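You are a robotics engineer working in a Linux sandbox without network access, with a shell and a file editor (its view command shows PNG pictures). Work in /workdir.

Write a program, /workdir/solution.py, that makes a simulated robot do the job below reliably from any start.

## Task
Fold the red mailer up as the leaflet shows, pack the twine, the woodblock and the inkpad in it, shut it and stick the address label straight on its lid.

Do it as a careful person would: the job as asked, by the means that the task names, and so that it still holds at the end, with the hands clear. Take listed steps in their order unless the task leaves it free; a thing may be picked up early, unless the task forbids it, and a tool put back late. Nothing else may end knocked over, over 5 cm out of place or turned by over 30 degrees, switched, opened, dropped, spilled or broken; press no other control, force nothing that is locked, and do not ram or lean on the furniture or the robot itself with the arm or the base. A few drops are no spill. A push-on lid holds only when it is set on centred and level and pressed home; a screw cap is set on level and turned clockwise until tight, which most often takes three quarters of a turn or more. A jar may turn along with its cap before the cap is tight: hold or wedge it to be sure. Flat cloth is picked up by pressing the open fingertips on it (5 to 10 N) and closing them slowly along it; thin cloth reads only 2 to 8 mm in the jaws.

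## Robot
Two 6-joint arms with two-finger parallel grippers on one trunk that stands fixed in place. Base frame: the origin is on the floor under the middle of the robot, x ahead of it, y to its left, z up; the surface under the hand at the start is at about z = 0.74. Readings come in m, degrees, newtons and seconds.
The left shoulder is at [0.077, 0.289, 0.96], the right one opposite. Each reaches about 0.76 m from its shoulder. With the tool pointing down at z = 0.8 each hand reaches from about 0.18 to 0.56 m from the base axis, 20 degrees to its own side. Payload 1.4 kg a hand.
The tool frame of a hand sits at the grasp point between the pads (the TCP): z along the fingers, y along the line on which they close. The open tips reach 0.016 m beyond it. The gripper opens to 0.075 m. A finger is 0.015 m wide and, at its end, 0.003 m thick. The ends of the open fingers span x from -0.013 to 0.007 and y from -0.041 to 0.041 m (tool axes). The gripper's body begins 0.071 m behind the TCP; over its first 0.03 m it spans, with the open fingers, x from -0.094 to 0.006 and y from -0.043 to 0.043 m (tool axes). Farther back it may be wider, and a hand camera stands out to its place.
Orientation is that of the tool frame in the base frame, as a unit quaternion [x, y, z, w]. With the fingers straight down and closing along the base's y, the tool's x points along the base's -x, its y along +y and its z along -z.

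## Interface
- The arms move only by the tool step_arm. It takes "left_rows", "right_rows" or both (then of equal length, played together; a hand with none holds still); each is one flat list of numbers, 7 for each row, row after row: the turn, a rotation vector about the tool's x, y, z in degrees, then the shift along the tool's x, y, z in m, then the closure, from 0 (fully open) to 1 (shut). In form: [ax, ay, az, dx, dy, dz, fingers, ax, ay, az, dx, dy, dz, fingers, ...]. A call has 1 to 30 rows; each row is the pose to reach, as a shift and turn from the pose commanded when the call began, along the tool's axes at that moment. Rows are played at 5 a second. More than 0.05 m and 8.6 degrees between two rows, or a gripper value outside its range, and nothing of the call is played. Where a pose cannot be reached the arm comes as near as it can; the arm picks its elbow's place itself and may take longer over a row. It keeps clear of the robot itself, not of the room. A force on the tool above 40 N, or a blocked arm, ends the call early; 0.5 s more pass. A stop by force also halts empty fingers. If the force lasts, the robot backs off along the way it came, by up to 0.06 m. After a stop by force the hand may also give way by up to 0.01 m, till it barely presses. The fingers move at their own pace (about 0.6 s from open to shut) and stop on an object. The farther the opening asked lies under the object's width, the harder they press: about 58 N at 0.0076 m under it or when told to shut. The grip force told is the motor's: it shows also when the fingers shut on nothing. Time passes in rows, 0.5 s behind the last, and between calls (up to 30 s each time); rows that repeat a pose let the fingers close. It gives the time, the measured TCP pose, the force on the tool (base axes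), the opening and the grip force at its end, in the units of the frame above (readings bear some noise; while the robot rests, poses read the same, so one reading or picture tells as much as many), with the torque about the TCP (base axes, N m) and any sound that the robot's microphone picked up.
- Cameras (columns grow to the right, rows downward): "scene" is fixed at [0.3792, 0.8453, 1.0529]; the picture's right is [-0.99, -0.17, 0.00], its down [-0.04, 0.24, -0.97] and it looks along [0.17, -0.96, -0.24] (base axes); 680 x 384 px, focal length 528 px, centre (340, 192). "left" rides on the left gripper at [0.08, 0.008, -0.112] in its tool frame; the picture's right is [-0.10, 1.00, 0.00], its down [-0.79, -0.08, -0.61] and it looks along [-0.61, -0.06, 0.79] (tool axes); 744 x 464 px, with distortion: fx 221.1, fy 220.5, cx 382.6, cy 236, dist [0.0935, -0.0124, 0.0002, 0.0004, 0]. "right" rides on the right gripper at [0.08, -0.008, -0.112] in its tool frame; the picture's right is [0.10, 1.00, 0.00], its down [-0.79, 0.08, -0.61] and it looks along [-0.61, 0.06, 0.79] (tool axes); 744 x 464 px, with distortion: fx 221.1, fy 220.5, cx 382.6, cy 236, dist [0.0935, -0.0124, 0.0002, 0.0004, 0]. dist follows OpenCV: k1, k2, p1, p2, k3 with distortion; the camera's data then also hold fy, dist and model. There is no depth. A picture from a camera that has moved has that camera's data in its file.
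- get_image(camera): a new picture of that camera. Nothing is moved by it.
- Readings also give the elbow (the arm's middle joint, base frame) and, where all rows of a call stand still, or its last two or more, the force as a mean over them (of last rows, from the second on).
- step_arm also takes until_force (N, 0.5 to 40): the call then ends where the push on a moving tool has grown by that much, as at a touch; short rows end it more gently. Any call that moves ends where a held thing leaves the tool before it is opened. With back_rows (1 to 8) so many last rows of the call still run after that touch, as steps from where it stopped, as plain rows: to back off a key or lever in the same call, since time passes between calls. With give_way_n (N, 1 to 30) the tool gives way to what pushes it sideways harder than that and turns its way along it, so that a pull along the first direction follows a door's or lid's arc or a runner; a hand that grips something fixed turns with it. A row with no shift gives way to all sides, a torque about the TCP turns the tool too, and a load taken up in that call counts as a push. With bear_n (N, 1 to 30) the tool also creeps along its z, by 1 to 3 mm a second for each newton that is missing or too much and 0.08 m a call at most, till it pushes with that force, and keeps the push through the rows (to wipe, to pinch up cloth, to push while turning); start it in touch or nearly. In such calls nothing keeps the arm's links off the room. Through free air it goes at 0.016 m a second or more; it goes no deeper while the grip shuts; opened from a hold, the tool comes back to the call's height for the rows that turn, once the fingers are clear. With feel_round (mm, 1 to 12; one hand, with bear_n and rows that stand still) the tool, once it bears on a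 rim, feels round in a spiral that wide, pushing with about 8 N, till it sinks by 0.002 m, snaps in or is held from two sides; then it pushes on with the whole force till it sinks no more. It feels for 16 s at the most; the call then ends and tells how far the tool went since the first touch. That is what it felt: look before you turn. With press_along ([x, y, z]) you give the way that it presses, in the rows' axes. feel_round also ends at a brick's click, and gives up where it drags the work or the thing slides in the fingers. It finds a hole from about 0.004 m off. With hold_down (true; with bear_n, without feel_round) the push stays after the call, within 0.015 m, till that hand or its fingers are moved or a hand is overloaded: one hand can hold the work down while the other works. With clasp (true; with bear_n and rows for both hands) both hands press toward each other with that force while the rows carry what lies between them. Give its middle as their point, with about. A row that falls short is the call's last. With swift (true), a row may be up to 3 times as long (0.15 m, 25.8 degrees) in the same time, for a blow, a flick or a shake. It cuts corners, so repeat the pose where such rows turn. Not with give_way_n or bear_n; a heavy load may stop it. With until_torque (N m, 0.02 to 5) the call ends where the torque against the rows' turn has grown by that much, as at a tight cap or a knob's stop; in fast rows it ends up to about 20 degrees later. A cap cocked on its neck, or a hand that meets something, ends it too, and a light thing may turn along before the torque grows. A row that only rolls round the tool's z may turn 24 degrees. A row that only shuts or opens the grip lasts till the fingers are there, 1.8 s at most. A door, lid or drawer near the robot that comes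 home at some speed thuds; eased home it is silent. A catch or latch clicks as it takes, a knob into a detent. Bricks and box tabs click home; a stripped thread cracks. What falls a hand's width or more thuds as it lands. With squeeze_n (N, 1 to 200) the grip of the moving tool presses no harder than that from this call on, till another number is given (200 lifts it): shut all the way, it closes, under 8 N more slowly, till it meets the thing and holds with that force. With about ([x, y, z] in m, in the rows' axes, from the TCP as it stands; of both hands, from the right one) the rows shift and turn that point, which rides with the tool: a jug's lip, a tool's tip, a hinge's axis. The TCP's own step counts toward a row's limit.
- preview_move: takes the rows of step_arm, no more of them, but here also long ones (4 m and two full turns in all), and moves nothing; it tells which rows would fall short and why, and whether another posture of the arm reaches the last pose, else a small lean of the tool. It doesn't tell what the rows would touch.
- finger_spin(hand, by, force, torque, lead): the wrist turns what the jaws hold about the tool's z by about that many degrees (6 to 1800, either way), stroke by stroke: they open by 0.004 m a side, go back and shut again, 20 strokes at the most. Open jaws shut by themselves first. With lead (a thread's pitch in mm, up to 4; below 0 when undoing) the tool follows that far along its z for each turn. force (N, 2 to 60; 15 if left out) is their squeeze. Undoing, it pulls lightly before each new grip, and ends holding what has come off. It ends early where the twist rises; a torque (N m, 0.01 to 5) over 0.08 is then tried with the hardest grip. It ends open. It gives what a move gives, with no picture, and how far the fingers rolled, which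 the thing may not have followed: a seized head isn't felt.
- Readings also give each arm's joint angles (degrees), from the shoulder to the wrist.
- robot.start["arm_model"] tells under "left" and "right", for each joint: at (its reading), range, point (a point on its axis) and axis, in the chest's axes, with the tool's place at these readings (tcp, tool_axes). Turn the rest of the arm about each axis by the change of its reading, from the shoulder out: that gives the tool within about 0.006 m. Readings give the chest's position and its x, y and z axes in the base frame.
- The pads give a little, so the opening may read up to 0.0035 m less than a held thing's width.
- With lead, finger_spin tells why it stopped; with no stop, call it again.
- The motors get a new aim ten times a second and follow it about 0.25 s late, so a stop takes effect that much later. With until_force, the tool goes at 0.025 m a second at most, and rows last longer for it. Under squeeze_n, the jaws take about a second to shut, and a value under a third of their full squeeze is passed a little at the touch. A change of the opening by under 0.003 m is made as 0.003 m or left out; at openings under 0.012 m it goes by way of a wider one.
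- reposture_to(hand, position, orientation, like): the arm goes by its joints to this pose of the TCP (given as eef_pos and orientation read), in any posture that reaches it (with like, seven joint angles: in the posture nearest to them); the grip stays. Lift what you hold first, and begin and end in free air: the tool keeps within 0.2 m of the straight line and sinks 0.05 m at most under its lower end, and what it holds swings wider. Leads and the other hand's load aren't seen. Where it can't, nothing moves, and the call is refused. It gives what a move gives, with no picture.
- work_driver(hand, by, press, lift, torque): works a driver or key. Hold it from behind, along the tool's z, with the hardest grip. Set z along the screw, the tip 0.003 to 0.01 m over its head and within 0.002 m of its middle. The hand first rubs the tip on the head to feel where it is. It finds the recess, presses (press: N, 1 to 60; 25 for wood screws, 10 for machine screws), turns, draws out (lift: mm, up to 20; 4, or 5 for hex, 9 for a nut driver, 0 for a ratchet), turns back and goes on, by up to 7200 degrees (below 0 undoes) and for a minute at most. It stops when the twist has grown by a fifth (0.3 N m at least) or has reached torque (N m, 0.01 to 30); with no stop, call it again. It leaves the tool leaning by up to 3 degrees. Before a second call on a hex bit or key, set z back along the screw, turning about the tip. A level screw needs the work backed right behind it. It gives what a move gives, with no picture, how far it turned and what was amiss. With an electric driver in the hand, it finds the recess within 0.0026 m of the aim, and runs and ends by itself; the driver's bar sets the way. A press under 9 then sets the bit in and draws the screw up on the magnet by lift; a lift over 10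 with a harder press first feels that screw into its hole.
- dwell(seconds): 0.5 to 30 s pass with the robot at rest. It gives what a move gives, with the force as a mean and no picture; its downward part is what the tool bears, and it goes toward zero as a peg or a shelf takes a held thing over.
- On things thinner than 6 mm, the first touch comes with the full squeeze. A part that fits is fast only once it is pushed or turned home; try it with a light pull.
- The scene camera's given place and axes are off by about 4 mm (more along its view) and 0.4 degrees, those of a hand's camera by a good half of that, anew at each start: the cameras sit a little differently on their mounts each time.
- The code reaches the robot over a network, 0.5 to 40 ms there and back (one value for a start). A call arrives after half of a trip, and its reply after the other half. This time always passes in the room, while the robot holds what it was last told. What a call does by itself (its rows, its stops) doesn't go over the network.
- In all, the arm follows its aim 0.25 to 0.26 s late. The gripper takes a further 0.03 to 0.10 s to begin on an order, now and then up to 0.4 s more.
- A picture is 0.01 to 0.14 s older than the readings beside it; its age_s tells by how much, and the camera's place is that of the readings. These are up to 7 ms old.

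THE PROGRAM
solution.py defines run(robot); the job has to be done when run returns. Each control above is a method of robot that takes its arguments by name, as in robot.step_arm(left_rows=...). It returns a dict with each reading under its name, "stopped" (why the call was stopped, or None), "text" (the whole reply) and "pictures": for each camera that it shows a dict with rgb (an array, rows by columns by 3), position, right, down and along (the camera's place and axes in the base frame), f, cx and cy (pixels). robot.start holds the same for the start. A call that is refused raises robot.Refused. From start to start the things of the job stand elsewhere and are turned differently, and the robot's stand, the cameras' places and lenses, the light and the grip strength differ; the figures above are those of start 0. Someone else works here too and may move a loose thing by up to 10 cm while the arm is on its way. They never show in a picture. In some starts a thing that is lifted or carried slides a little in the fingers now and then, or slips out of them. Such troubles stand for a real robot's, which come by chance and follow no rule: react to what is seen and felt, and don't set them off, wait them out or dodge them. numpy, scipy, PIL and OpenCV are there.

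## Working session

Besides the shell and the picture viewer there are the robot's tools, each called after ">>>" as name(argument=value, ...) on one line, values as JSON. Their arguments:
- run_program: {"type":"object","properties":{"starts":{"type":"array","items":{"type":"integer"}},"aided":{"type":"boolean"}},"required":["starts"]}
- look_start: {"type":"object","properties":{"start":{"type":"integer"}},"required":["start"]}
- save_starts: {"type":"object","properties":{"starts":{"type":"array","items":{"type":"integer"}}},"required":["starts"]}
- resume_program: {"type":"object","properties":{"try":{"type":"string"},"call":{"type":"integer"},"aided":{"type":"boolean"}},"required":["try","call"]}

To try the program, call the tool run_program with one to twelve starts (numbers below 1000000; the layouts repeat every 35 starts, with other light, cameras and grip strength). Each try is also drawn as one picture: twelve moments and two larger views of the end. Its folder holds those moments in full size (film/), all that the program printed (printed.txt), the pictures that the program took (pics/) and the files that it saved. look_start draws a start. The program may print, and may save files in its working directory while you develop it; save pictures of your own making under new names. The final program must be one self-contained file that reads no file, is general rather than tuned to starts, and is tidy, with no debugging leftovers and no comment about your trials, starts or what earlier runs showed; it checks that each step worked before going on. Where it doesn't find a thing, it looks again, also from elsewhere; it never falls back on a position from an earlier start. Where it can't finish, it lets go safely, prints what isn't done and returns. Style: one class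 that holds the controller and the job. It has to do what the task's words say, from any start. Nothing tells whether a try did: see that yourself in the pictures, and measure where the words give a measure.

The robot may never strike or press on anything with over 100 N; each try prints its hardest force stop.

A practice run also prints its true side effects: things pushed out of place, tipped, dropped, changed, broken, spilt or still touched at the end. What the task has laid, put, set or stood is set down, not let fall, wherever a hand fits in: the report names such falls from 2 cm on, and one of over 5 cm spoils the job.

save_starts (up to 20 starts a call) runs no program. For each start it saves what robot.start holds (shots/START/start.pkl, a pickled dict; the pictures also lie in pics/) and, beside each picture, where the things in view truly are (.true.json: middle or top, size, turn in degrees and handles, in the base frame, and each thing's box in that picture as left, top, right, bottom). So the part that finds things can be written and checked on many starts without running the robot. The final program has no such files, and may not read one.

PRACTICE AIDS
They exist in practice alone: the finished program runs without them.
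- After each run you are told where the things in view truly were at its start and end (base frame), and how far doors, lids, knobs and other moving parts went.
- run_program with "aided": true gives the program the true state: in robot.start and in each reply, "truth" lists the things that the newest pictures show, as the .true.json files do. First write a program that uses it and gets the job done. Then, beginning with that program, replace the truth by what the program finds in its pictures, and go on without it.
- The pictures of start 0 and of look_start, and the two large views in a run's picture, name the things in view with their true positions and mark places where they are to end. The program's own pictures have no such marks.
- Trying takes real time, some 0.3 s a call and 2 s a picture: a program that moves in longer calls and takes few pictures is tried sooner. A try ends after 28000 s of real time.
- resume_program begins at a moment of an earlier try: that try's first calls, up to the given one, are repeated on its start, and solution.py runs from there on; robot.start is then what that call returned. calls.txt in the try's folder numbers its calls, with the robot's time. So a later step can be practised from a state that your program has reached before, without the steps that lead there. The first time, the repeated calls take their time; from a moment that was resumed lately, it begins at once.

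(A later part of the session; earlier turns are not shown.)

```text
truly, at the start (base frame, m): red mailer middle [0.412, -0.105, 0.741], turned -5.0 degrees; twine middle [0.256, 0.166, 0.749], turned -22.0 degrees; red mailer inside top [0.412, -0.101, 0.743], turned -5.0 degrees; woodblock middle [0.309, 0.249, 0.749], turned 77.0 degrees; inkpad middle [0.532, 0.226, 0.749], turned -88.0 degrees; address label middle [0.517, -0.427, 0.815], turned -65.0 degrees; red mailer left front ear middle [0.296, -0.18, 0.741], turned to -0.0 degrees (shut 90.0, open 0.0); red mailer left lid wing middle [0.328, 0.073, 0.741], turned to 0.0 degrees (shut 90.0, open 0.0); red mailer front wall middle [0.405, -0.19, 0.741], turned to 0.0 degrees (shut 90.0, open 0.0); red mailer left outer wall middle [0.295, -0.095, 0.741], turned to -0.0 degrees (shut 90.0, open 0.0); red mailer tuck flap middle [0.432, 0.144, 0.741], turned to -0.0 degrees (shut 90.0, open 0.0); red mailer lid middle [0.425, 0.064, 0.741], turned to -0.0 degrees (shut 90.0, open 0.0); red mailer left wall top middle [0.262, -0.093, 0.741], turned to 0.0 degrees (shut 90.0, open 0.0); red mailer left back ear middle [0.309, -0.012, 0.741], turned to 0.0 degrees (shut 90.0, open 0.0); red mailer left inner wall middle [0.231, -0.09, 0.741], turned to 0.0 degrees (shut 90.0, open 0.0); red mailer right front ear middle [0.514, -0.198, 0.741], turned to -0.0 degrees (shut 90.0, open 0.0)
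truly, at the end (base frame, m): red mailer middle [0.437, -0.034, 0.741], turned -55.0 degrees; address label middle [0.443, -0.048, 0.799], turned -55.0 degrees; label feeder middle [0.556, -0.408, 0.777], turned -65.0 degrees; red mailer right wall top middle [0.486, -0.103, 0.799], turned to 94.7 degrees (shut 90.0, open 0.0); red mailer front wall middle [0.39, -0.067, 0.77], turned to 89.4 degrees (shut 90.0, open 0.0); red mailer tuck flap middle [0.393, -0.065, 0.769], turned to 88.0 degrees (shut 90.0, open 0.0); red mailer left wall top middle [0.388, 0.036, 0.8], turned to 86.3 degrees (shut 90.0, open 0.0); red mailer right outer wall middle [0.488, -0.106, 0.771], turned to 89.6 degrees (shut 90.0, open 0.0); red mailer right lid wing middle [0.479, -0.093, 0.776], turned to 102.9 degrees (shut 90.0, open 0.0); red mailer right inner wall middle [0.484, -0.1, 0.77], turned to 84.6 degrees (shut 90.0, open 0.0); red mailer left outer wall middle [0.386, 0.039, 0.771], turned to 89.5 degrees (shut 90.0, open 0.0); red mailer left inner wall middle [0.39, 0.033, 0.771], turned to 93.0 degrees (shut 90.0, open 0.0); red mailer lid middle [0.437, -0.033, 0.797], turned to 91.5 degrees (shut 90.0, open 0.0); red mailer left lid wing middle [0.396, 0.025, 0.776], turned to 103.2 degrees (shut 90.0, open 0.0); folded red t-shirt middle [0.395, -0.645, 0.771], turned -89.0 degrees; folded red t-shirt middle [0.405, -0.641, 0.75], turned -91.0 degrees
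truly, parts that move: red mailer left front ear turns from 90 (shut) to 0 (open) degrees: -0 at the start, -48.8 to 161.5 on the way, 89.5 at the end; red mailer left lid wing turns from 90 (shut) to 0 (open) degrees: 0 at the start, 0 to 172 on the way, 103.2 at the end; red mailer front wall turns from 90 (shut) to 0 (open) degrees: 0 at the start, 0 to 154.1 on the way, 89.4 at the end; red mailer left outer wall turns from 90 (shut) to 0 (open) degrees: -0 at the start, -0 to 90.5 on the way, 89.5 at the end; red mailer tuck flap turns from 90 (shut) to 0 (open) degrees: -0 at the start, -19.3 to 115.9 on the way, 88 at the end; red mailer lid turns from 90 (shut) to 0 (open) degrees: -0 at the start, -35.9 to 91.5 on the way, 91.5 at the end; red mailer left wall top turns from 90 (shut) to 0 (open) degrees: 0 at the start, 0 to 99.2 on the way, 86.3 at the end; red mailer left back ear turns from 90 (shut) to 0 (open) degrees: 0 at the start, -41.8 to 172 on the way, 89.7 at the end

start 719: the program ran to its end; ended at 819 s after 503 calls; force stops 0; side effects: none; picture: runs/118_start719/film.png
truly, at the start (base frame, m): red mailer middle [0.275, -0.028, 0.741], turned -83.0 degrees; twine middle [0.472, 0.225, 0.749], turned 43.0 degrees; red mailer inside top [0.279, -0.027, 0.743], turned -83.0 degrees; woodblock middle [0.217, 0.259, 0.749], turned 157.0 degrees; inkpad middle [0.586, 0.168, 0.749], turned 124.0 degrees; address label middle [0.444, -0.318, 0.815], turned -82.0 degrees; red mailer right back ear middle [0.372, -0.127, 0.741], turned to 0.0 degrees (shut 90.0, open 0.0); red mailer back wall middle [0.36, -0.017, 0.741], turned to -0.0 degrees (shut 90.0, open 0.0); red mailer right outer wall middle [0.289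, -0.145, 0.741], turned to -0.0 degrees (shut 90.0, open 0.0); red mailer right wall top middle [0.294, -0.177, 0.741], turned to 0.0 degrees (shut 90.0, open 0.0); red mailer left inner wall middle [0.252, 0.152, 0.741], turned to 0.0 degrees (shut 90.0, open 0.0); red mailer left back ear middle [0.345, 0.091, 0.741], turned to 0.0 degrees (shut 90.0, open 0.0); red mailer left wall top middle [0.256, 0.121, 0.741], turned to 0.0 degrees (shut 90.0, open 0.0); red mailer right inner wall middle [0.297, -0.208, 0.741], turned to 0.0 degrees (shut 90.0, open 0.0); red mailer right lid wing middle [0.456, -0.104, 0.741], turned to 0.0 degrees (shut 90.0, open 0.0); red mailer right front ear middle [0.205, -0.147, 0.741], turned to -0.0 degrees (shut 90.0, open 0.0)
truly, at the end (base frame, m): red mailer middle [0.44, -0.014, 0.741], turned -53.0 degrees; address label middle [0.452, -0.028, 0.799], turned -53.0 degrees; label feeder middle [0.486, -0.312, 0.777], turned -82.0 degrees; red mailer left wall top middle [0.388, 0.054, 0.799], turned to 93.0 degrees (shut 90.0, open 0.0); red mailer left outer wall middle [0.386, 0.057, 0.771], turned to 89.5 degrees (shut 90.0, open 0.0); red mailer right wall top middle [0.491, -0.082, 0.799], turned to 91.6 degrees (shut 90.0, open 0.0); red mailer left inner wall middle [0.391, 0.051, 0.771], turned to 86.3 degrees (shut 90.0, open 0.0); red mailer left lid wing middle [0.397, 0.044, 0.776], turned to 103.2 degrees (shut 90.0, open 0.0); red mailer front wall middle [0.394, -0.048, 0.77], turned to 89.4 degrees (shut 90.0, open 0.0); red mailer tuck flap middle [0.397, -0.046, 0.769], turned to 88.0 degrees (shut 90.0, open 0.0); red mailer right outer wall middle [0.493, -0.084, 0.771], turned to 89.5 degrees (shut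 90.0, open 0.0); red mailer right inner wall middle [0.488, -0.079, 0.771], turned to 87.7 degrees (shut 90.0, open 0.0); red mailer right lid wing middle [0.484, -0.071, 0.776], turned to 102.1 degrees (shut 90.0, open 0.0); red mailer lid middle [0.44, -0.013, 0.797], turned to 91.5 degrees (shut 90.0, open 0.0); red mailer back wall middle [0.484, 0.02, 0.771], turned to 90.9 degrees (shut 90.0, open 0.0); folded red t-shirt middle [0.345, -0.645, 0.771], turned -89.0 degrees
truly, parts that move: red mailer right back ear turns from 90 (shut) to 0 (open) degrees: 0 at the start, -48.8 to 164.8 on the way, 89.5 at the end; red mailer back wall turns from 90 (shut) to 0 (open) degrees: -0 at the start, -0.1 to 153.8 on the way, 90.9 at the end; red mailer right outer wall turns from 90 (shut) to 0 (open) degrees: -0 at the start, -0 to 90.5 on the way, 89.5 at the end; red mailer right wall top turns from 90 (shut) to 0 (open) degrees: 0 at the start, 0 to 99.2 on the way, 91.6 at the end; red mailer left inner wall turns from 90 (shut) to 0 (open) degrees: 0 at the start, 0 to 109.8 on the way, 86.3 at the end; red mailer left back ear turns from 90 (shut) to 0 (open) degrees: 0 at the start, -48.8 to 172 on the way, 89.5 at the end; red mailer left wall top turns from 90 (shut) to 0 (open) degrees: 0 at the start, 0 to 99 on the way, 93 at the end; red mailer right inner wall turns from 90 (shut) to 0 (open) degrees: 0 at the start, 0 to 110.9 on the way, 87.7 at the end

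start 720: the program ran to its end; ended at 937 s after 543 calls; force stops 0; side effects: none; picture: runs/118_start720/film.png
truly, at the start (base frame, m): red mailer middle [0.342, -0.207, 0.741], turned -93.0 degrees; twine middle [0.48, 0.134, 0.749], turned -164.0 degrees; red mailer inside top [0.346, -0.207, 0.743], turned -93.0 degrees; woodblock middle [0.263, 0.134, 0.749], turned -42.0 degrees; inkpad middle [0.42, 0.067, 0.749], turned 165.0 degrees; address label middle [0.237, -0.465, 0.815], turned -110.0 degrees; red mailer front wall middle [0.257, -0.203, 0.741], turned to 0.0 degrees (shut 90.0, open 0.0); red mailer right front ear middle [0.253, -0.313, 0.741], turned to -0.0 degrees (shut 90.0, open 0.0); red mailer right outer wall middle [0.337, -0.324, 0.741], turned to -0.0 degrees (shut 90.0, open 0.0); red mailer left inner wall middle [0.35, -0.025, 0.741], turned to 0.0 degrees (shut 90.0, open 0.0); red mailer left wall top middle [0.349, -0.057, 0.741], turned to 0.0 degrees (shut 90.0, open 0.0); red mailer left front ear middle [0.263, -0.093, 0.741], turned to -0.0 degrees (shut 90.0, open 0.0); red mailer right wall top middle [0.335, -0.356, 0.741], turned to 0.0 degrees (shut 90.0, open 0.0); red mailer left outer wall middle [0.347, -0.089, 0.741], turned to -0.0 degrees (shut 90.0, open 0.0); red mailer back wall middle [0.428, -0.211, 0.741], turned to -0.0 degrees (shut 90.0, open 0.0); red mailer right inner wall middle [0.334, -0.388, 0.741], turned to 0.0 degrees (shut 90.0, open 0.0)
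truly, at the end (base frame, m): address label middle [0.43, -0.038, 0.799], turned -86.0 degrees; label feeder middle [0.288, -0.484, 0.777], turned -110.0 degrees; red mailer right wall top middle [0.438, -0.102, 0.8], turned to 87.6 degrees (shut 90.0, open 0.0); red mailer right outer wall middle [0.439, -0.105, 0.771], turned to 89.5 degrees (shut 90.0, open 0.0); red mailer left wall top middle [0.424, 0.068, 0.799], turned to 92.6 degrees (shut 90.0, open 0.0); red mailer right inner wall middle [0.438, -0.098, 0.771], turned to 91.7 degrees (shut 90.0, open 0.0); red mailer right lid wing middle [0.438, -0.089, 0.776], turned to 102.0 degrees (shut 90.0, open 0.0); red mailer left outer wall middle [0.424, 0.071, 0.771], turned to 89.5 degrees (shut 90.0, open 0.0); red mailer left inner wall middle [0.424, 0.064, 0.771], turned to 86.7 degrees (shut 90.0, open 0.0); red mailer left lid wing middle [0.426, 0.055, 0.776], turned to 103.2 degrees (shut 90.0, open 0.0); red mailer front wall middle [0.375, -0.022, 0.77], turned to 89.4 degrees (shut 90.0, open 0.0); red mailer tuck flap middle [0.378, -0.022, 0.769], turned to 88.0 degrees (shut 90.0, open 0.0); red mailer lid middle [0.432, -0.017, 0.797], turned to 91.5 degrees (shut 90.0, open 0.0); red mailer back wall middle [0.487, -0.012, 0.771], turned to 90.9 degrees (shut 90.0, open 0.0)
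truly, parts that move: red mailer front wall turns from 90 (shut) to 0 (open) degrees: 0 at the start, 0 to 153.3 on the way, 89.4 at the end; red mailer right front ear turns from 90 (shut) to 0 (open) degrees: -0 at the start, -45.8 to 163.8 on the way, 89.5 at the end; red mailer right outer wall turns from 90 (shut) to 0 (open) degrees: -0 at the start, -0 to 90.4 on the way, 89.5 at the end; red mailer left inner wall turns from 90 (shut) to 0 (open) degrees: 0 at the start, 0 to 111.5 on the way, 86.7 at the end; red mailer left wall top turns from 90 (shut) to 0 (open) degrees: 0 at the start, 0 to 99.1 on the way, 92.6 at the end; red mailer left front ear turns from 90 (shut) to 0 (open) degrees: -0 at the start, -45.8 to 162.2 on the way, 89.5 at the end; red mailer right wall top turns from 90 (shut) to 0 (open) degrees: 0 at the start, 0 to 99.2 on the way, 87.6 at the end; red mailer left outer wall turns from 90 (shut) to 0 (open) degrees: -0 at the start, -0.1 to 90.5 on the way, 89.5 at the end

start 721: the program ran to its end; ended at 805 s after 488 calls; force stops 0; side effects: none; picture: runs/118_start721/film.png
truly, at the start (base frame, m): red mailer middle [0.371, -0.085, 0.741], turned 70.0 degrees; twine middle [0.549, 0.146, 0.749], turned -103.0 degrees; red mailer inside top [0.368, -0.083, 0.743], turned 70.0 degrees; woodblock middle [0.333, 0.173, 0.749], turned 78.0 degrees; inkpad middle [0.579, 0.226, 0.749], turned 177.0 degrees; address label middle [0.515, -0.388, 0.815], turned -55.0 degrees; red mailer left outer wall middle [0.33, -0.195, 0.741], turned to -0.0 degrees (shut 90.0, open 0.0); red mailer left wall top middle [0.319, -0.225, 0.741], turned to 0.0 degrees (shut 90.0, open 0.0); red mailer left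 front ear middle [0.412, -0.217, 0.741], turned to -0.0 degrees (shut 90.0, open 0.0); red mailer left inner wall middle [0.308, -0.255, 0.741], turned to 0.0 degrees (shut 90.0, open 0.0); red mailer left back ear middle [0.254, -0.158, 0.741], turned to 0.0 degrees (shut 90.0, open 0.0); red mailer right inner wall middle [0.435, 0.085, 0.741], turned to 0.0 degrees (shut 90.0, open 0.0); red mailer front wall middle [0.451, -0.115, 0.741], turned to 0.0 degrees (shut 90.0, open 0.0); red mailer right back ear middle [0.331, 0.048, 0.741], turned to 0.0 degrees (shut 90.0, open 0.0); red mailer right wall top middle [0.424, 0.056, 0.741], turned to 0.0 degrees (shut 90.0, open 0.0); red mailer back wall middle [0.291, -0.055, 0.741], turned to -0.0 degrees (shut 90.0, open 0.0)
truly, at the end (base frame, m): red mailer middle [0.44, -0.004, 0.741], turned -55.0 degrees; address label middle [0.448, -0.019, 0.799], turned -55.0 degrees; red mailer left wall top middle [0.392, 0.066, 0.8], turned to 86.8 degrees (shut 90.0, open 0.0); label feeder middle [0.55, -0.363, 0.777], turned -55.0 degrees; red mailer left outer wall middle [0.39, 0.069, 0.771], turned to 89.5 degrees (shut 90.0, open 0.0); red mailer left inner wall middle [0.394, 0.063, 0.771], turned to 92.5 degrees (shut 90.0, open 0.0); red mailer left lid wing middle [0.399, 0.056, 0.776], turned to 103.2 degrees (shut 90.0, open 0.0); red mailer right wall top middle [0.488, -0.074, 0.799], turned to 92.2 degrees (shut 90.0, open 0.0); red mailer front wall middle [0.393, -0.036, 0.77], turned to 89.4 degrees (shut 90.0, open 0.0); red mailer tuck flap middle [0.396, -0.034, 0.769], turned to 88.0 degrees (shut 90.0, open 0.0); red mailer right outer wall middle [0.49, -0.077, 0.771], turned to 89.5 degrees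 (shut 90.0, open 0.0); red mailer right inner wall middle [0.486, -0.071, 0.771], turned to 87.1 degrees (shut 90.0, open 0.0); red mailer right lid wing middle [0.482, -0.063, 0.776], turned to 102.0 degrees (shut 90.0, open 0.0); red mailer lid middle [0.44, -0.004, 0.797], turned to 91.5 degrees (shut 90.0, open 0.0); red mailer back wall middle [0.486, 0.028, 0.771], turned to 90.9 degrees (shut 90.0, open 0.0); folded red t-shirt middle [0.395, -0.645, 0.771], turned -89.0 degrees
truly, parts that move: red mailer left outer wall turns from 90 (shut) to 0 (open) degrees: -0 at the start, -0 to 90.5 on the way, 89.5 at the end; red mailer left wall top turns from 90 (shut) to 0 (open) degrees: 0 at the start, 0 to 99.1 on the way, 86.8 at the end; red mailer left front ear turns from 90 (shut) to 0 (open) degrees: -0 at the start, -55.6 to 163.9 on the way, 89.5 at the end; red mailer left inner wall turns from 90 (shut) to 0 (open) degrees: 0 at the start, 0 to 105.9 on the way, 92.5 at the end; red mailer left back ear turns from 90 (shut) to 0 (open) degrees: 0 at the start, -46 to 172 on the way, 89.5 at the end; red mailer right inner wall turns from 90 (shut) to 0 (open) degrees: 0 at the start, 0 to 99.9 on the way, 87.1 at the end; red mailer front wall turns from 90 (shut) to 0 (open) degrees: 0 at the start, 0 to 156 on the way, 89.4 at the end; red mailer right back ear turns from 90 (shut) to 0 (open) degrees: 0 at the start, -46 to 163.4 on the way, 89.5 at the end
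```

View /workdir/runs/118_start701/film.png

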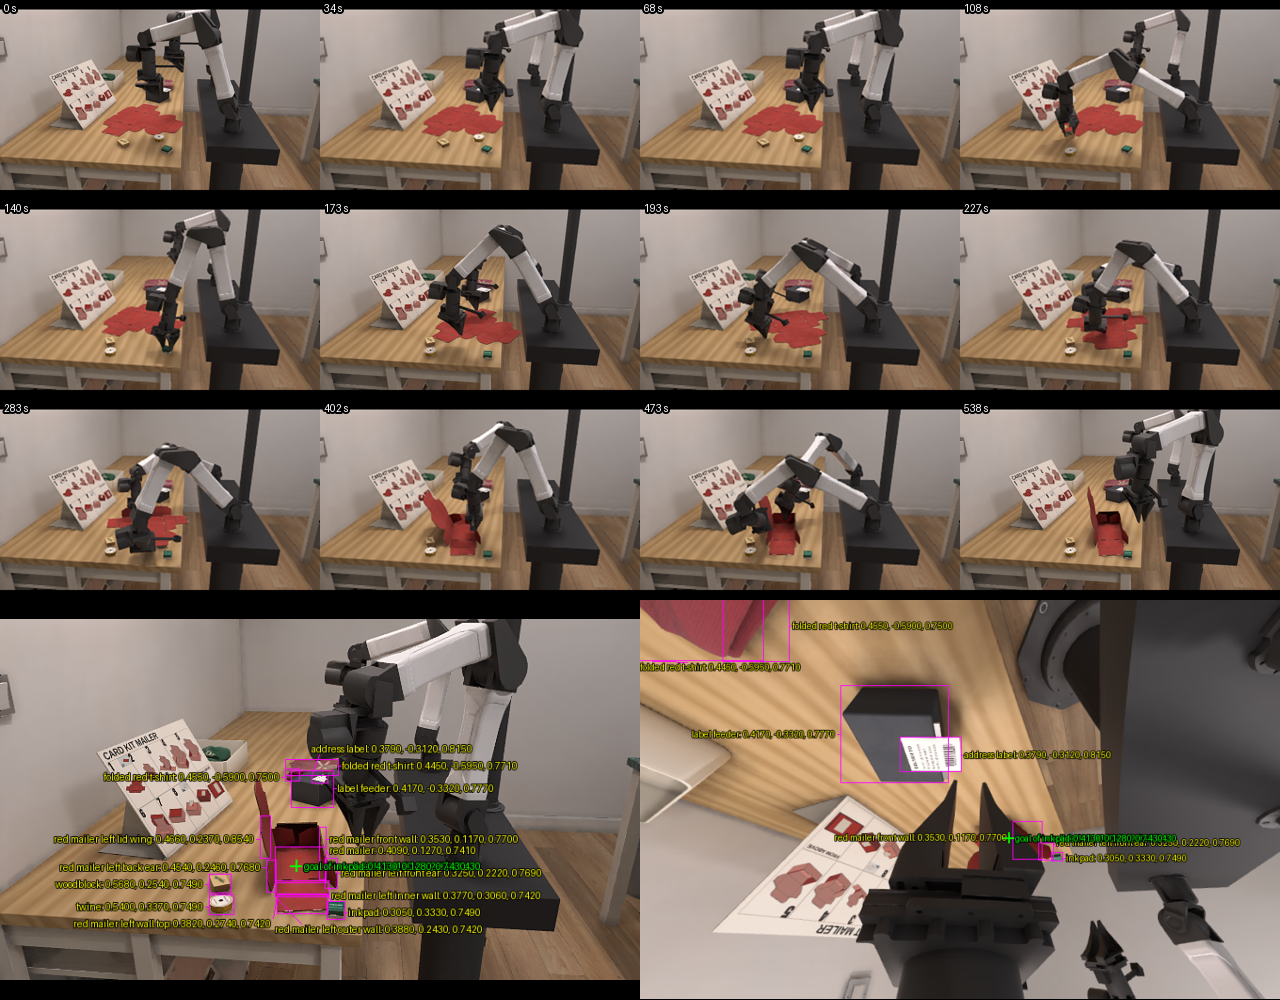

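```bash
cd /workdir && cat src/30_fold.py && cat src/70_work.py
```

```text
    # ------------------------------------------------------------------ folding

    def pry(self, hand, edge, side, lean, span):
        """Bend a flat flap up far enough for a finger to get under it.

        The outer finger slides along the table against the flap's edge, the inner one then bears on the card behind
        the crease, a span away, and the hand rolls over it. side is 1 if the card lies toward the lid from the edge."""
        rim = self.at([*edge, -1.5])
        into = side * rim[:3, 1]

        def station(finger, spot, gap, roll, push=0.0, bear=0.0):
            """The inner (1) or outer (-1) finger is at a spot."""
            turn = rim[:3, :3] @ rot("x", side * roll) @ rot("y", -lean)
            tip = pose(spot, turn) @ pose([0, -finger * side * gap / 2, 0])
            return self.pushing(hand, tip, push * into - bear * UP, spot)

        spot = rim[:3, 3] - 0.009 * into
        self.go(hand, station(-1, spot + 0.015 * UP, span, -8), span)
        self.move(hand, station(-1, spot, span, -8, 0, 3), None, station(-1, rim[:3, 3], span, -7, 7, 3), None,
                  speed=0.05)
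        self.say('landed', hands=[hand])  # dev
        spot = np.array([*apply(self.tip(hand), [0, side * span / 2, 0])[:2], TABLE + CARD])
        self.move(hand, station(1, spot, span, -3, 8, 6), station(1, spot, span, -2, 9, 18), None,
                  (None, span - 0.004), None)
        self.say('closed', hands=[hand])  # dev
        for roll in (7, 14, 21, 28):
            width = self.now[f"{hand}_finger_gap"] - 0.001
            spot[:2] = apply(self.tip(hand), [0, side * width / 2, 0])[:2]
            self.move(hand, (station(1, spot, width, roll, 9, 18), width - 0.003), speed=0.04)
            self.say('roll', hands=[hand])  # dev
        self.wait(2)
        self.move(hand, (station(1, spot - 0.002 * UP, OPEN, roll), OPEN), None, station(1, spot + 0.02 * UP, OPEN, 16))
        self.say('pried', hands=[hand])  # dev

    def behind(self, wall, x, angle, radius, tilt, off=3):
        """Fingertips behind the front (-1) or back (1) wall when it stands at an angle."""
        c, s = cos_sin(angle)
        return self.at([x, wall * (56.5 + radius * c + off * s), radius * s - off * c], 0, 0, -wall * tilt)

    def recheck(self, *scan, mm=3):
        """Look again with both hands' cameras, as the mailer may have shifted."""
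        self.box_moved(mm, mm / 2)
        return self.look(scan=scan)

    def looks_rather(self, views, *states):
        """Whether pictures fit any of some other states of the creases clearly better than the estimate."""
        scores = [sum(overlap(view, panel_frames(self.box(), {**self.angles(), **state})) for view in views)
                  for state in ({}, *states)]
        self.note('rather', np.array(scores) - scores[0])  # dev
        return max(scores) > scores[0] + 50

    def hold_down(self, hand, *station):
        """Bear on the card hard enough for the other hand to work on it."""
        self.go(hand, raised(self.at(*station), 0.03))
        self.recheck()
        self.press(hand, self.at(*station), 22)
        self.recheck(mm=1.5)

    def slip_under(self, hand, x, edge, tilt, height):
        """Pass the lower of the open fingers under an edge that is raised to a height. Gives that finger's offset."""
        way, z = np.sign(edge), np.clip(height / 2, 3, 7)
        lower = pose([0, -0.014 * way, 0])
        outside, near, inside = (self.at([x, edge + far * way, z], 0, 0, -way * tilt) @ lower for far in (18, 6, -11))
        self.move(hand, (raised(outside, 0.002), 0.028), near, speed=0.05)
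        self.say('near', hands=[hand])  # dev
        self.move(hand, self.ahead(hand, near), self.ahead(hand, inside), speed=0.05)
        self.say('under', hands=[hand])  # dev
        return lower

    def wall_stroke(self, wall, angles):
        """Stations for the hand that pushes the front (-1) or back (1) wall through some angles."""
        return [self.pushing(LEFT if wall > 0 else RIGHT,
                             self.behind(wall, 22, angle, 46, np.interp(angle, (80, 150), (44, 36))),
                             np.interp(angle, (50, 140, 160), (2, 9, 16)) * self.way([0, *cos_sin(90 + wall * angle)]))
                for angle in angles]

    def push_wall(self, hand, wall):
        """Push a wall that is partly up past square, while the other hand bears on the base, and stay behind it."""
        self.move(hand, (self.at([22, 104 * wall, 12], 0, 0, -44 * wall), 0),
                  self.at([22, 84 * wall, 15], 0, 0, -44 * wall),
                  *self.wall_stroke(wall, (85, 108, 130)), None, None, speed=0.09)
        self.say('held', hands=HANDS)  # dev
        self.retreat(hand, self.behind(wall, 22, 100, 47, 42), self.behind(wall, 22, 35, 55, 44))
        self.lift(OTHER[hand])
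        name = "back" if wall > 0 else "front"
        self.expect(name, 65, 4)
        self.recheck((name, 10, 95), *[("lid", -30, 25)] * (wall > 0), mm=5)

    def raise_front(self):
        """Pry the front wall off the table, get a finger under it and fold it up."""
        for _ in range(6):
            if self.angles()["front"] < 6.5:
                self.go(RIGHT, self.at([30, -100, 60], 0, 0, 15), OPEN)
                self.hold_down(LEFT, [20, 135, 2], 0, 0, -30)
                self.pry(RIGHT, (30, -114), 1, 12, 0.068)
                self.lift(LEFT)
            self.go(RIGHT, self.at([22, -132, 30], 0, 0, 45), 0.028)
            self.recheck(("front", 0, 40))
            if self.angles()["front"] < 6.5:
                continue
            self.hold_down(LEFT, [22, 25, 2], 0, 0, -25)
            lower = self.slip_under(RIGHT, 22, -114, 45, 57 * cos_sin(self.angles()["front"])[1])
            self.move(RIGHT, *[self.pushing(RIGHT, self.behind(-1, 22, angle, 43, 45, 2) @ lower,
                                            self.way([0, *(2 + angle / 16) * cos_sin(90 - angle)]))
                               for angle in (22, 45, 60, 78)], None, None, speed=0.07)
            self.say('lifted', hands=[RIGHT])  # dev
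            self.move(RIGHT, self.behind(-1, 22, 45, 53, 45) @ lower, self.at([22, -128, 20], 0, 0, 45) @ lower,
                      (self.at([22, -128, 14], 0, 0, 44), 0), speed=0.1)
            self.expect("front", 30, 4)
            self.recheck(("front", 0, 60))
            if self.angles()["front"] > 16:
                self.push_wall(RIGHT, -1)
                if self.angles()["front"] > 50:
                    return
            else:
                self.expect("front", 6, 2)
                self.lift(LEFT)
        raise Trouble("the front wall would not come up")

    def lift_lid(self):
        """Take the lid by its loosened tuck flap and draw it upright, and the back wall with it."""
        lower = self.slip_under(LEFT, 0, 274, 48, 51 * cos_sin(self.angles()["tuck"])[1])
        self.move(LEFT, self.behind(1, 0, 10, 201, 48) @ lower, self.behind(1, 0, 22, 199, 48) @ lower, speed=0.1)
        self.move(LEFT, (self.behind(1, 0, 23, 199, 48), 0), None, None, speed=0.04)
        self.say('grip', hands=[LEFT])  # dev
        if self.now["left_finger_gap"] < 0.001:
            return
        radius = norm(1000 * apply(inv(self.box()), self.tip(LEFT)[:3, 3]) - [0, 56.5, 0])
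        arc = [self.pushing(LEFT, self.behind(1, 0, angle, radius, tilt) @ pose(R=rot("y", (45 - angle) / 3.5)),
                            self.way([0, *4 * cos_sin(angle)]))
               for angle, tilt in ((45, 40), (65, 28), (85, 18), (98, 10))]
        self.move(LEFT, *arc, None, None, speed=0.1)
        self.say('up', hands=HANDS)  # dev
        self.retreat(LEFT, self.tip(LEFT), (None, 0.04), None, self.behind(1, 0, 70, radius, 30),
                     self.behind(1, 0, 45, radius + 40, 40))
        for crease, angle in (("back", 44), ("lid", 3), ("tuck", 0)):
            self.expect(crease, angle, 4)
        self.recheck(("back", 5, 65), ("lid", -5, 30))

    def raise_back(self):
        """Pry the tuck flap up, lift the back wall by it and fold the wall up from behind."""
        for _ in range(6):
            if self.angles()["back"] < 8:
                self.go(LEFT, self.at([0, 245, 60]), OPEN)
            self.hold_down(RIGHT, [10, -14, 2], 0, 0, 16)
            if self.angles()["back"] < 8:
                if self.angles()["tuck"] < 12:
                    self.pry(LEFT, (-35, 275), -1, 0, 0.063)
                self.go(LEFT, self.at([0, 286, 36], 0, 0, -48), 0.028)
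                self.recheck(("tuck", 0, 30))
                if self.angles()["tuck"] > 6:
                    self.lift_lid()
            if self.angles()["back"] < 8:
                self.lift(RIGHT)
                continue
            self.move(LEFT, (self.behind(1, 22, np.clip(self.angles()["back"] - 20, 3, 25), 225, 45), 0))
            self.push_wall(LEFT, 1)
            if self.angles()["back"] > 50:
                return
        raise Trouble("the back wall would not come up")

    def square_walls(self):
        """Push both walls toward each other, far past square, so that they spring back to square."""
        walls = {"back": (LEFT, 1), "front": (RIGHT, -1)}
        beyond = dict.fromkeys(walls, 22)
        for _ in range(4):
            self.go(RIGHT, self.behind(-1, 22, 40, 60, 44))
            self.recheck()
            self.play({hand: [self.behind(wall, 22, self.angles()[name] - 12, 46, 44)]
                       for name, (hand, wall) in walls.items()})
            self.play({hand: self.wall_stroke(wall, (85, 105, 125, 140)) for hand, wall in walls.values()}, speed=0.05)
            for share in (0.3, 0.55, 0.8, 1):
                if max(norm(self.now[f"{hand}_contact_force"]) for hand in HANDS) < 31:
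                    self.play({hand: [*self.wall_stroke(wall, [140 + share * beyond[name]]), None]
                               for name, (hand, wall) in walls.items()}, speed=0.015)
            self.wait(4)
            self.say('held', hands=HANDS)  # dev
            self.play({hand: [self.behind(wall, 22, *station)
                              for station in ((135, 47, 36), (105, 50, 40), (50, 80, 44))]
                       for hand, wall in walls.values()}, speed=0.1)
            for name in walls:
                self.expect(name, 88, 4)
                for side in HANDS:
                    self.expect(f"{side} {name} ear", -15, 8)
            self.expect("lid", -15, 5)
            self.recheck(("back", 40, 105), ("front", 40, 105), ("lid", -35, 25), mm=5)
            if min(self.angles()[name] for name in walls) > 83.5:
                return
            for name in walls:
                beyond[name] += np.clip(87 - self.angles()[name], -5, 7)
        if min(self.angles()[name] for name in walls) < 80:
            raise Trouble("the walls would not stay up")

    def grip_card(self, hand, where, gap, back):
        """Close the fingers on a panel. where: gives the fingertips' pose from the present estimate."""
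        for _ in range(3):
            self.go(hand, where() @ pose([0, 0, -back]), gap)
            self.recheck()
            self.move(hand, where() @ pose([0, 0, -0.8 * back]), where(), speed=0.1)
            self.fingers(hand, 0)
            self.say('grip', hands=[hand])  # dev
            if self.now[f"{hand}_finger_gap"] > 0.001:
                return
            self.let_go(hand, gap, back)
        raise Trouble(f"the {hand} hand could not get hold of the mailer")

    def grip_front(self, hand):
        def where():
            c, s = cos_sin(self.angles()["front"])
            return self.at([-50, -56.5 - 35 * c, 25 * s], 0, 27, -2)

        self.grip_card(hand, where, 0.034, 0.052)

    def grip_side(self, hand):
        self.grip_card(hand, lambda: self.at([85, 0, 22], 90, 30), 0.03, 0.06)

    def shift(self, hand, site, held):
        """Slide the mailer to a site by a panel that a hand holds at a given pose."""
        if not self.lies_at(self.sites[site]):
            first, last = self.box(), placed(self.sites[site], TABLE + CARD / 2)
            self.move(hand, *[blend(first, last, t) @ inv(first) @ held for t in np.linspace(0, 1, 9)], None, speed=0.1)
            self.box_moved(6, 4, self.sites[site])

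    def leave_box(self, site):
        """Slide the box to a site by its right wall, which the right hand holds, and let go of it there."""
        self.park(LEFT)
        self.shift(RIGHT, site, self.at([85, 0, 24], 90, 30))
        self.let_go(RIGHT, 0.025, 0.07)
        self.look(*HANDS, "scene")
        self.park(RIGHT)

    def stand_by(self, hand):
        """Put a hand where its camera sees its side of the mailer."""
        self.go(hand, self.at([150, -20, 110], 135, 25, 15))

    def fold_ear(self, hand, wall):
        """Sweep an ear in, far past square so that it springs back to square."""
        name, way = f"{hand} {wall} ear", 1 if wall == "back" else -1
        for further in (0, 3, 6, 6):
            if self.angles()[name] > 84:
                return
            stations = [self.pushing(hand, self.at([x, y + way * further * (angle > 150), z], *turn),
                                     self.way([*-cos_sin(way * (90 - angle)), 0]) * (1 + angle / 80))
                        for angle, (x, y, z), *turn in EAR_STROKES[wall]]
            self.go(hand, stations[0])
            self.move(hand, *stations, speed=0.07)
            self.wait(2)
            self.say('ear', hands=[hand])  # dev
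            self.retreat(hand, *stations[-2:1:-1], stations[2] @ pose([0, 0, -0.04]))
            self.expect(name, 90, 8)
            self.stand_by(hand)
            self.recheck((name, -40, 120), (wall, 60, 100), mm=4)
        if self.angles()[name] < 70:
            raise Trouble(f"the {name} would not stay in")

    def straighten_back(self, hand):
        """Draw the back wall, which gives way while its ear is folded, upright again by that ear."""
        def on_ear(angle, ear):
            wall = panel_frames(self.box(), {"back": angle})["back"] @ pose([0, 0.0565, 0], rot("x", -90))
            return self.at([*[85, 0] + 36 * cos_sin(-ear), 24], 90, 36, 0, wall)

        for _ in range(3):
            if self.angles()["back"] > 80:
                return
            self.grip_card(hand, lambda: on_ear(self.angles()["back"], self.angles()[f"{hand} back ear"]), 0.036, 0.05)
            self.move(hand, on_ear(88, 92), self.pushing(hand, on_ear(94, 92), -3 * UP), None, speed=0.04)
            self.say('upright', hands=[hand])  # dev
            self.retreat(hand, (None, 0.03), None, self.tip(hand) @ pose([0, 0, -0.06]))
            self.expect("back", 86, 3)
            self.stand_by(hand)
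            self.recheck(("back", 60, 100))
        if self.angles()["back"] < 76:
            raise Trouble("the back wall would not stay upright")

    def astride(self, x, z, gap, tilt, y=0.0, lean=30.0):
        """A station across a side wall: the tip of the finger that is nearer the middle of the box is at x, z."""
        return self.at([x, y, z], 90, lean, tilt) @ pose([0, -self.mirror * gap / 2000, 0]), gap / 1000

    def past(self, crease, radius, angle, *station):
        """Such a station behind a flap that stands at an angle about a crease (x, z)."""
        return self.astride(*np.add(crease, radius * cos_sin(angle) + 3 * cos_sin(angle - 90)), *station)

    def raise_side(self, hand, slant):
        """Tip the mailer with the other hand, get a finger under a side flap and raise it. Returns whether it is up."""
        holder, parts = OTHER[hand], [f"{hand} {part}" for part in ("outer", "top", "inner")]
        level, edge = self.aim(holder), self.at([-88, 0, 0])[:3, 3]
        self.go(hand, *self.astride(228, 14, 0, 45, -25, 10))
        tipping = pose(edge, rot(self.way([0, 1, 0]), -slant * self.mirror)) @ pose(-edge)
        self.move(holder, tipping @ self.tip(holder), None)
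        self.say('tipped')  # dev
        self.move(hand, *[self.astride(x, 8, 0, 45, -25, 10) for x in (222, 198)],
                  self.past((88, 0), 108, 18, 0, 45, -25, 10), speed=0.1)
        self.move(holder, level, None)
        self.say('under', hands=[hand])  # dev
        stations = (35, 0, 45, -25, 15), (55, 10, 45, -20, 25), (75, 30, 40, -10, 30), (90, 45, 35)
        self.move(hand, *[self.past((88, 0), 106, *station) for station in stations], speed=0.1)
        self.say('r90', hands=[hand])  # dev
        for part, angle in zip(parts, (84, 6, 6)):
            self.expect(part, angle, 5)
        if not self.looks_rather([self.view(camera) for camera in HANDS], dict.fromkeys(parts, 0)):
            return True
        for part in parts:
            self.expect(part, 0, 2)
        self.stand_by(hand)
        self.recheck(("back", 60, 100), *[(f"{hand} {wall} ear", -40, 120) for wall in EAR_STROKES], mm=8)
        return False

    def roll_side(self, hand):
        """Roll a raised side flap over the ears."""
        self.move(hand, *[self.past((88, 58), 49, *station) for station in
                          ((112, 50, 30), (135, 54, 25), (158, 56, 20), (180, 56, 14))], speed=0.08)
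        self.say('r180', hands=[hand])  # dev
        for angle, tilt in ((195, 7), (210, 1), (228, -1), (246, -1)):
            gap = 8.5 - 43 * cos_sin(angle)[0] - 3 * cos_sin(angle)[1]
            self.move(hand, self.past((81.5, 58), 43, angle, gap, tilt), speed=0.05)
        self.say('r246', hands=[hand])  # dev
        for part in ("outer", "top", "inner", "front ear", "back ear"):
            self.expect(f"{hand} {part}", 90, 1)

    def prop_back(self):
        """Hold the back wall upright by the lid, as its ear may keep the first wall's tabs from their slots."""
        self.mirror = -1
        self.let_go(LEFT, 0.03)
        self.grip_card(LEFT, lambda: self.on_lid(self.lid()), 0.055, 0.085)
        self.move(LEFT, self.pushing(LEFT, self.on_lid(self.lid(-5)), self.way([0, -2, -8])), speed=0.05)
        self.say('propped', hands=HANDS)  # dev
        self.expect("back", 90, 2)
        self.mirror = 1

    def seat(self, hand):
        """Stroke a rolled wall's tabs into their slots, with a grip light enough to slide, and press it home."""
        tabs = 4 if self.seated else 2
        for attempt in range(14):
            self.move(hand, (self.at([85, 0, 18], 90, 30), 0.0082), None, None, speed=0.04)
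            self.say('squeezed', hands=[hand])  # dev
            if attempt == 6 and not self.seated:
                self.prop_back()
            if self.now[f"{hand}_grip_force"] < 26 or attempt % 4 == 3:
                self.move(hand, self.at([85, 0, 6], 90, 30), None, speed=0.04)
                self.say('stroked', hands=[hand])  # dev
            self.move(hand, (None, 0.014), None, self.at([85, 0, 22], 90, 30), speed=0.06)
            if self.clicks >= tabs:
                break
        self.let_go(hand, 0.018, 0.055)
        for y, force in ((0, 25), (12, 31), (-12, 31)):
            tips = [self.at([81.5, y, 61], heading, lean) for heading in (150, 135, 45) for lean in (5, 15, 25)]
            self.press(hand, tips[np.argmax(self.ease(hand, tips, 0, PANELS).clip(None, 0.02))], force)
            self.wait(0.5)
            self.say('holding', hands=[hand])  # dev
            self.lift(hand)
            if self.clicks >= tabs:
                self.seated = True
                return
        raise Trouble(f"the tabs of the {hand} wall would not click home")

    def fold_side(self, hand, hold):
        """Fold the ears of one side and roll its wall over them. hold: the other hand's station, mirrored likewise."""
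        holder, self.mirror = OTHER[hand], -SIDE[hand]
        self.park(hand)
        self.shift(holder, hand, raised(self.at(*hold), 0.002))
        self.move(holder, self.pushing(holder, self.at(*hold), -9 * UP), None)
        self.stand_by(hand)
        self.recheck(mm=6)
        for slant in (8, 9, 11, 13):
            for wall in EAR_STROKES:
                self.fold_ear(hand, wall)
            if not self.seated:
                self.straighten_back(hand)
            if self.raise_side(hand, slant):
                break
        else:
            raise Trouble(f"the {hand} wall would not come up")
        self.roll_side(hand)
        self.seat(hand)

    def fold_right(self):
        """Fold the right side while the left hand holds the front wall."""
        self.park(RIGHT)
        self.grip_front(LEFT)
        self.fold_side(RIGHT, ([-50, -56.5, 23], 0, 27))

    def fold_left(self):
        """Fold the left side while the right hand holds the finished one, and set the box ready for packing."""
        self.grip_side(RIGHT)
        self.let_go(LEFT, 0.03, 0.085)
        self.fold_side(LEFT, ([-85, 0, 22], 90, 30))
        self.mirror = 1
        self.leave_box("lid")

    # ------------------------------------------------------------------ the job

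    def steps(self):
        return [("find the things", self.survey),
                ("lay the blank ready", self.lay_ready),
                ("raise the front wall", self.raise_front),
                ("raise the back wall", self.raise_back),
                ("square both walls", self.square_walls),
                ("fold the right side", self.fold_right),
                ("fold the left side", self.fold_left),
                *[(f"pack the {name}", lambda name=name: self.pack(name)) for name in GOODS],
                ("fold the wings", self.fold_wings),
                ("shut the lid", self.tuck_in),
                ("stick the label on", self.stick_label)]

    def clear_hands(self):
        """Set down what is carried, let go of everything and take both hands away."""
        for hand in HANDS:
            try:
                for name in GOODS:
                    if self.porter[name] == hand and self.holds(name):
                        tip = self.tip(hand)
                        self.put_down(name, raised(tip, self.level(tip[:2, 3]) + 0.005 - tip[2, 3]))
                self.let_go(hand, max(self.now[f"{hand}_finger_gap"] + 0.01, 0.02), 0.03)
                self.park(hand, gap=self.gap[hand])
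            except (Trouble, self.robot.Refused) as trouble:
                print(f"The {hand} hand stays where it is: {trouble}.")

    def work(self):
        """Do the steps in order, as far as they succeed."""
        steps = self.steps()
        for index, (_, step) in enumerate(steps):
            try:
                step()
            except (Trouble, self.robot.Refused, ValueError, cv2.error) as trouble:
                print(f"Stopped, as {trouble}. Not done: {', '.join(name for name, _ in steps[index:])}.")
                break
        self.clear_hands()
```

```bash
cd /workdir && cut -c1-150 runs/118_start701/calls.txt | sed -n 1,6p; grep -n -i "force\|stop" runs/118_start701/calls.txt | cut -c1-200 | head -20; cat tools/pics.py; ls runs/118_start701/pics | wc -l
```

```text
1 3.7 s step_arm
2 8.3 s step_arm
3 8.3 s get_image
4 8.4 s get_image
5 8.4 s get_image
6 11.3 s step_arm
import sys, os
r = sys.argv[1]; t0 = float(sys.argv[2]) if len(sys.argv) > 2 else 0; t1 = float(sys.argv[3]) if len(sys.argv) > 3 else 1e9
pics = sorted((f for f in os.listdir(r + '/pics') if f.endswith('png')), key=lambda f: int(f.split('_')[0]))[3:]
k = 0; out = []
for l in open(r + '/calls.txt'):
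    n, t, _, name = l.split()[:4]
    s = None
    if name == 'get_image': s = pics[k][:-4] if k < len(pics) else '?'; k += 1
    elif name == 'reposture_to': s = 'STOP'
    if s and t0 <= float(t) <= t1: out.append(f'{n}@{float(t):.0f}:{s}')
print(' '.join(out))
212
```

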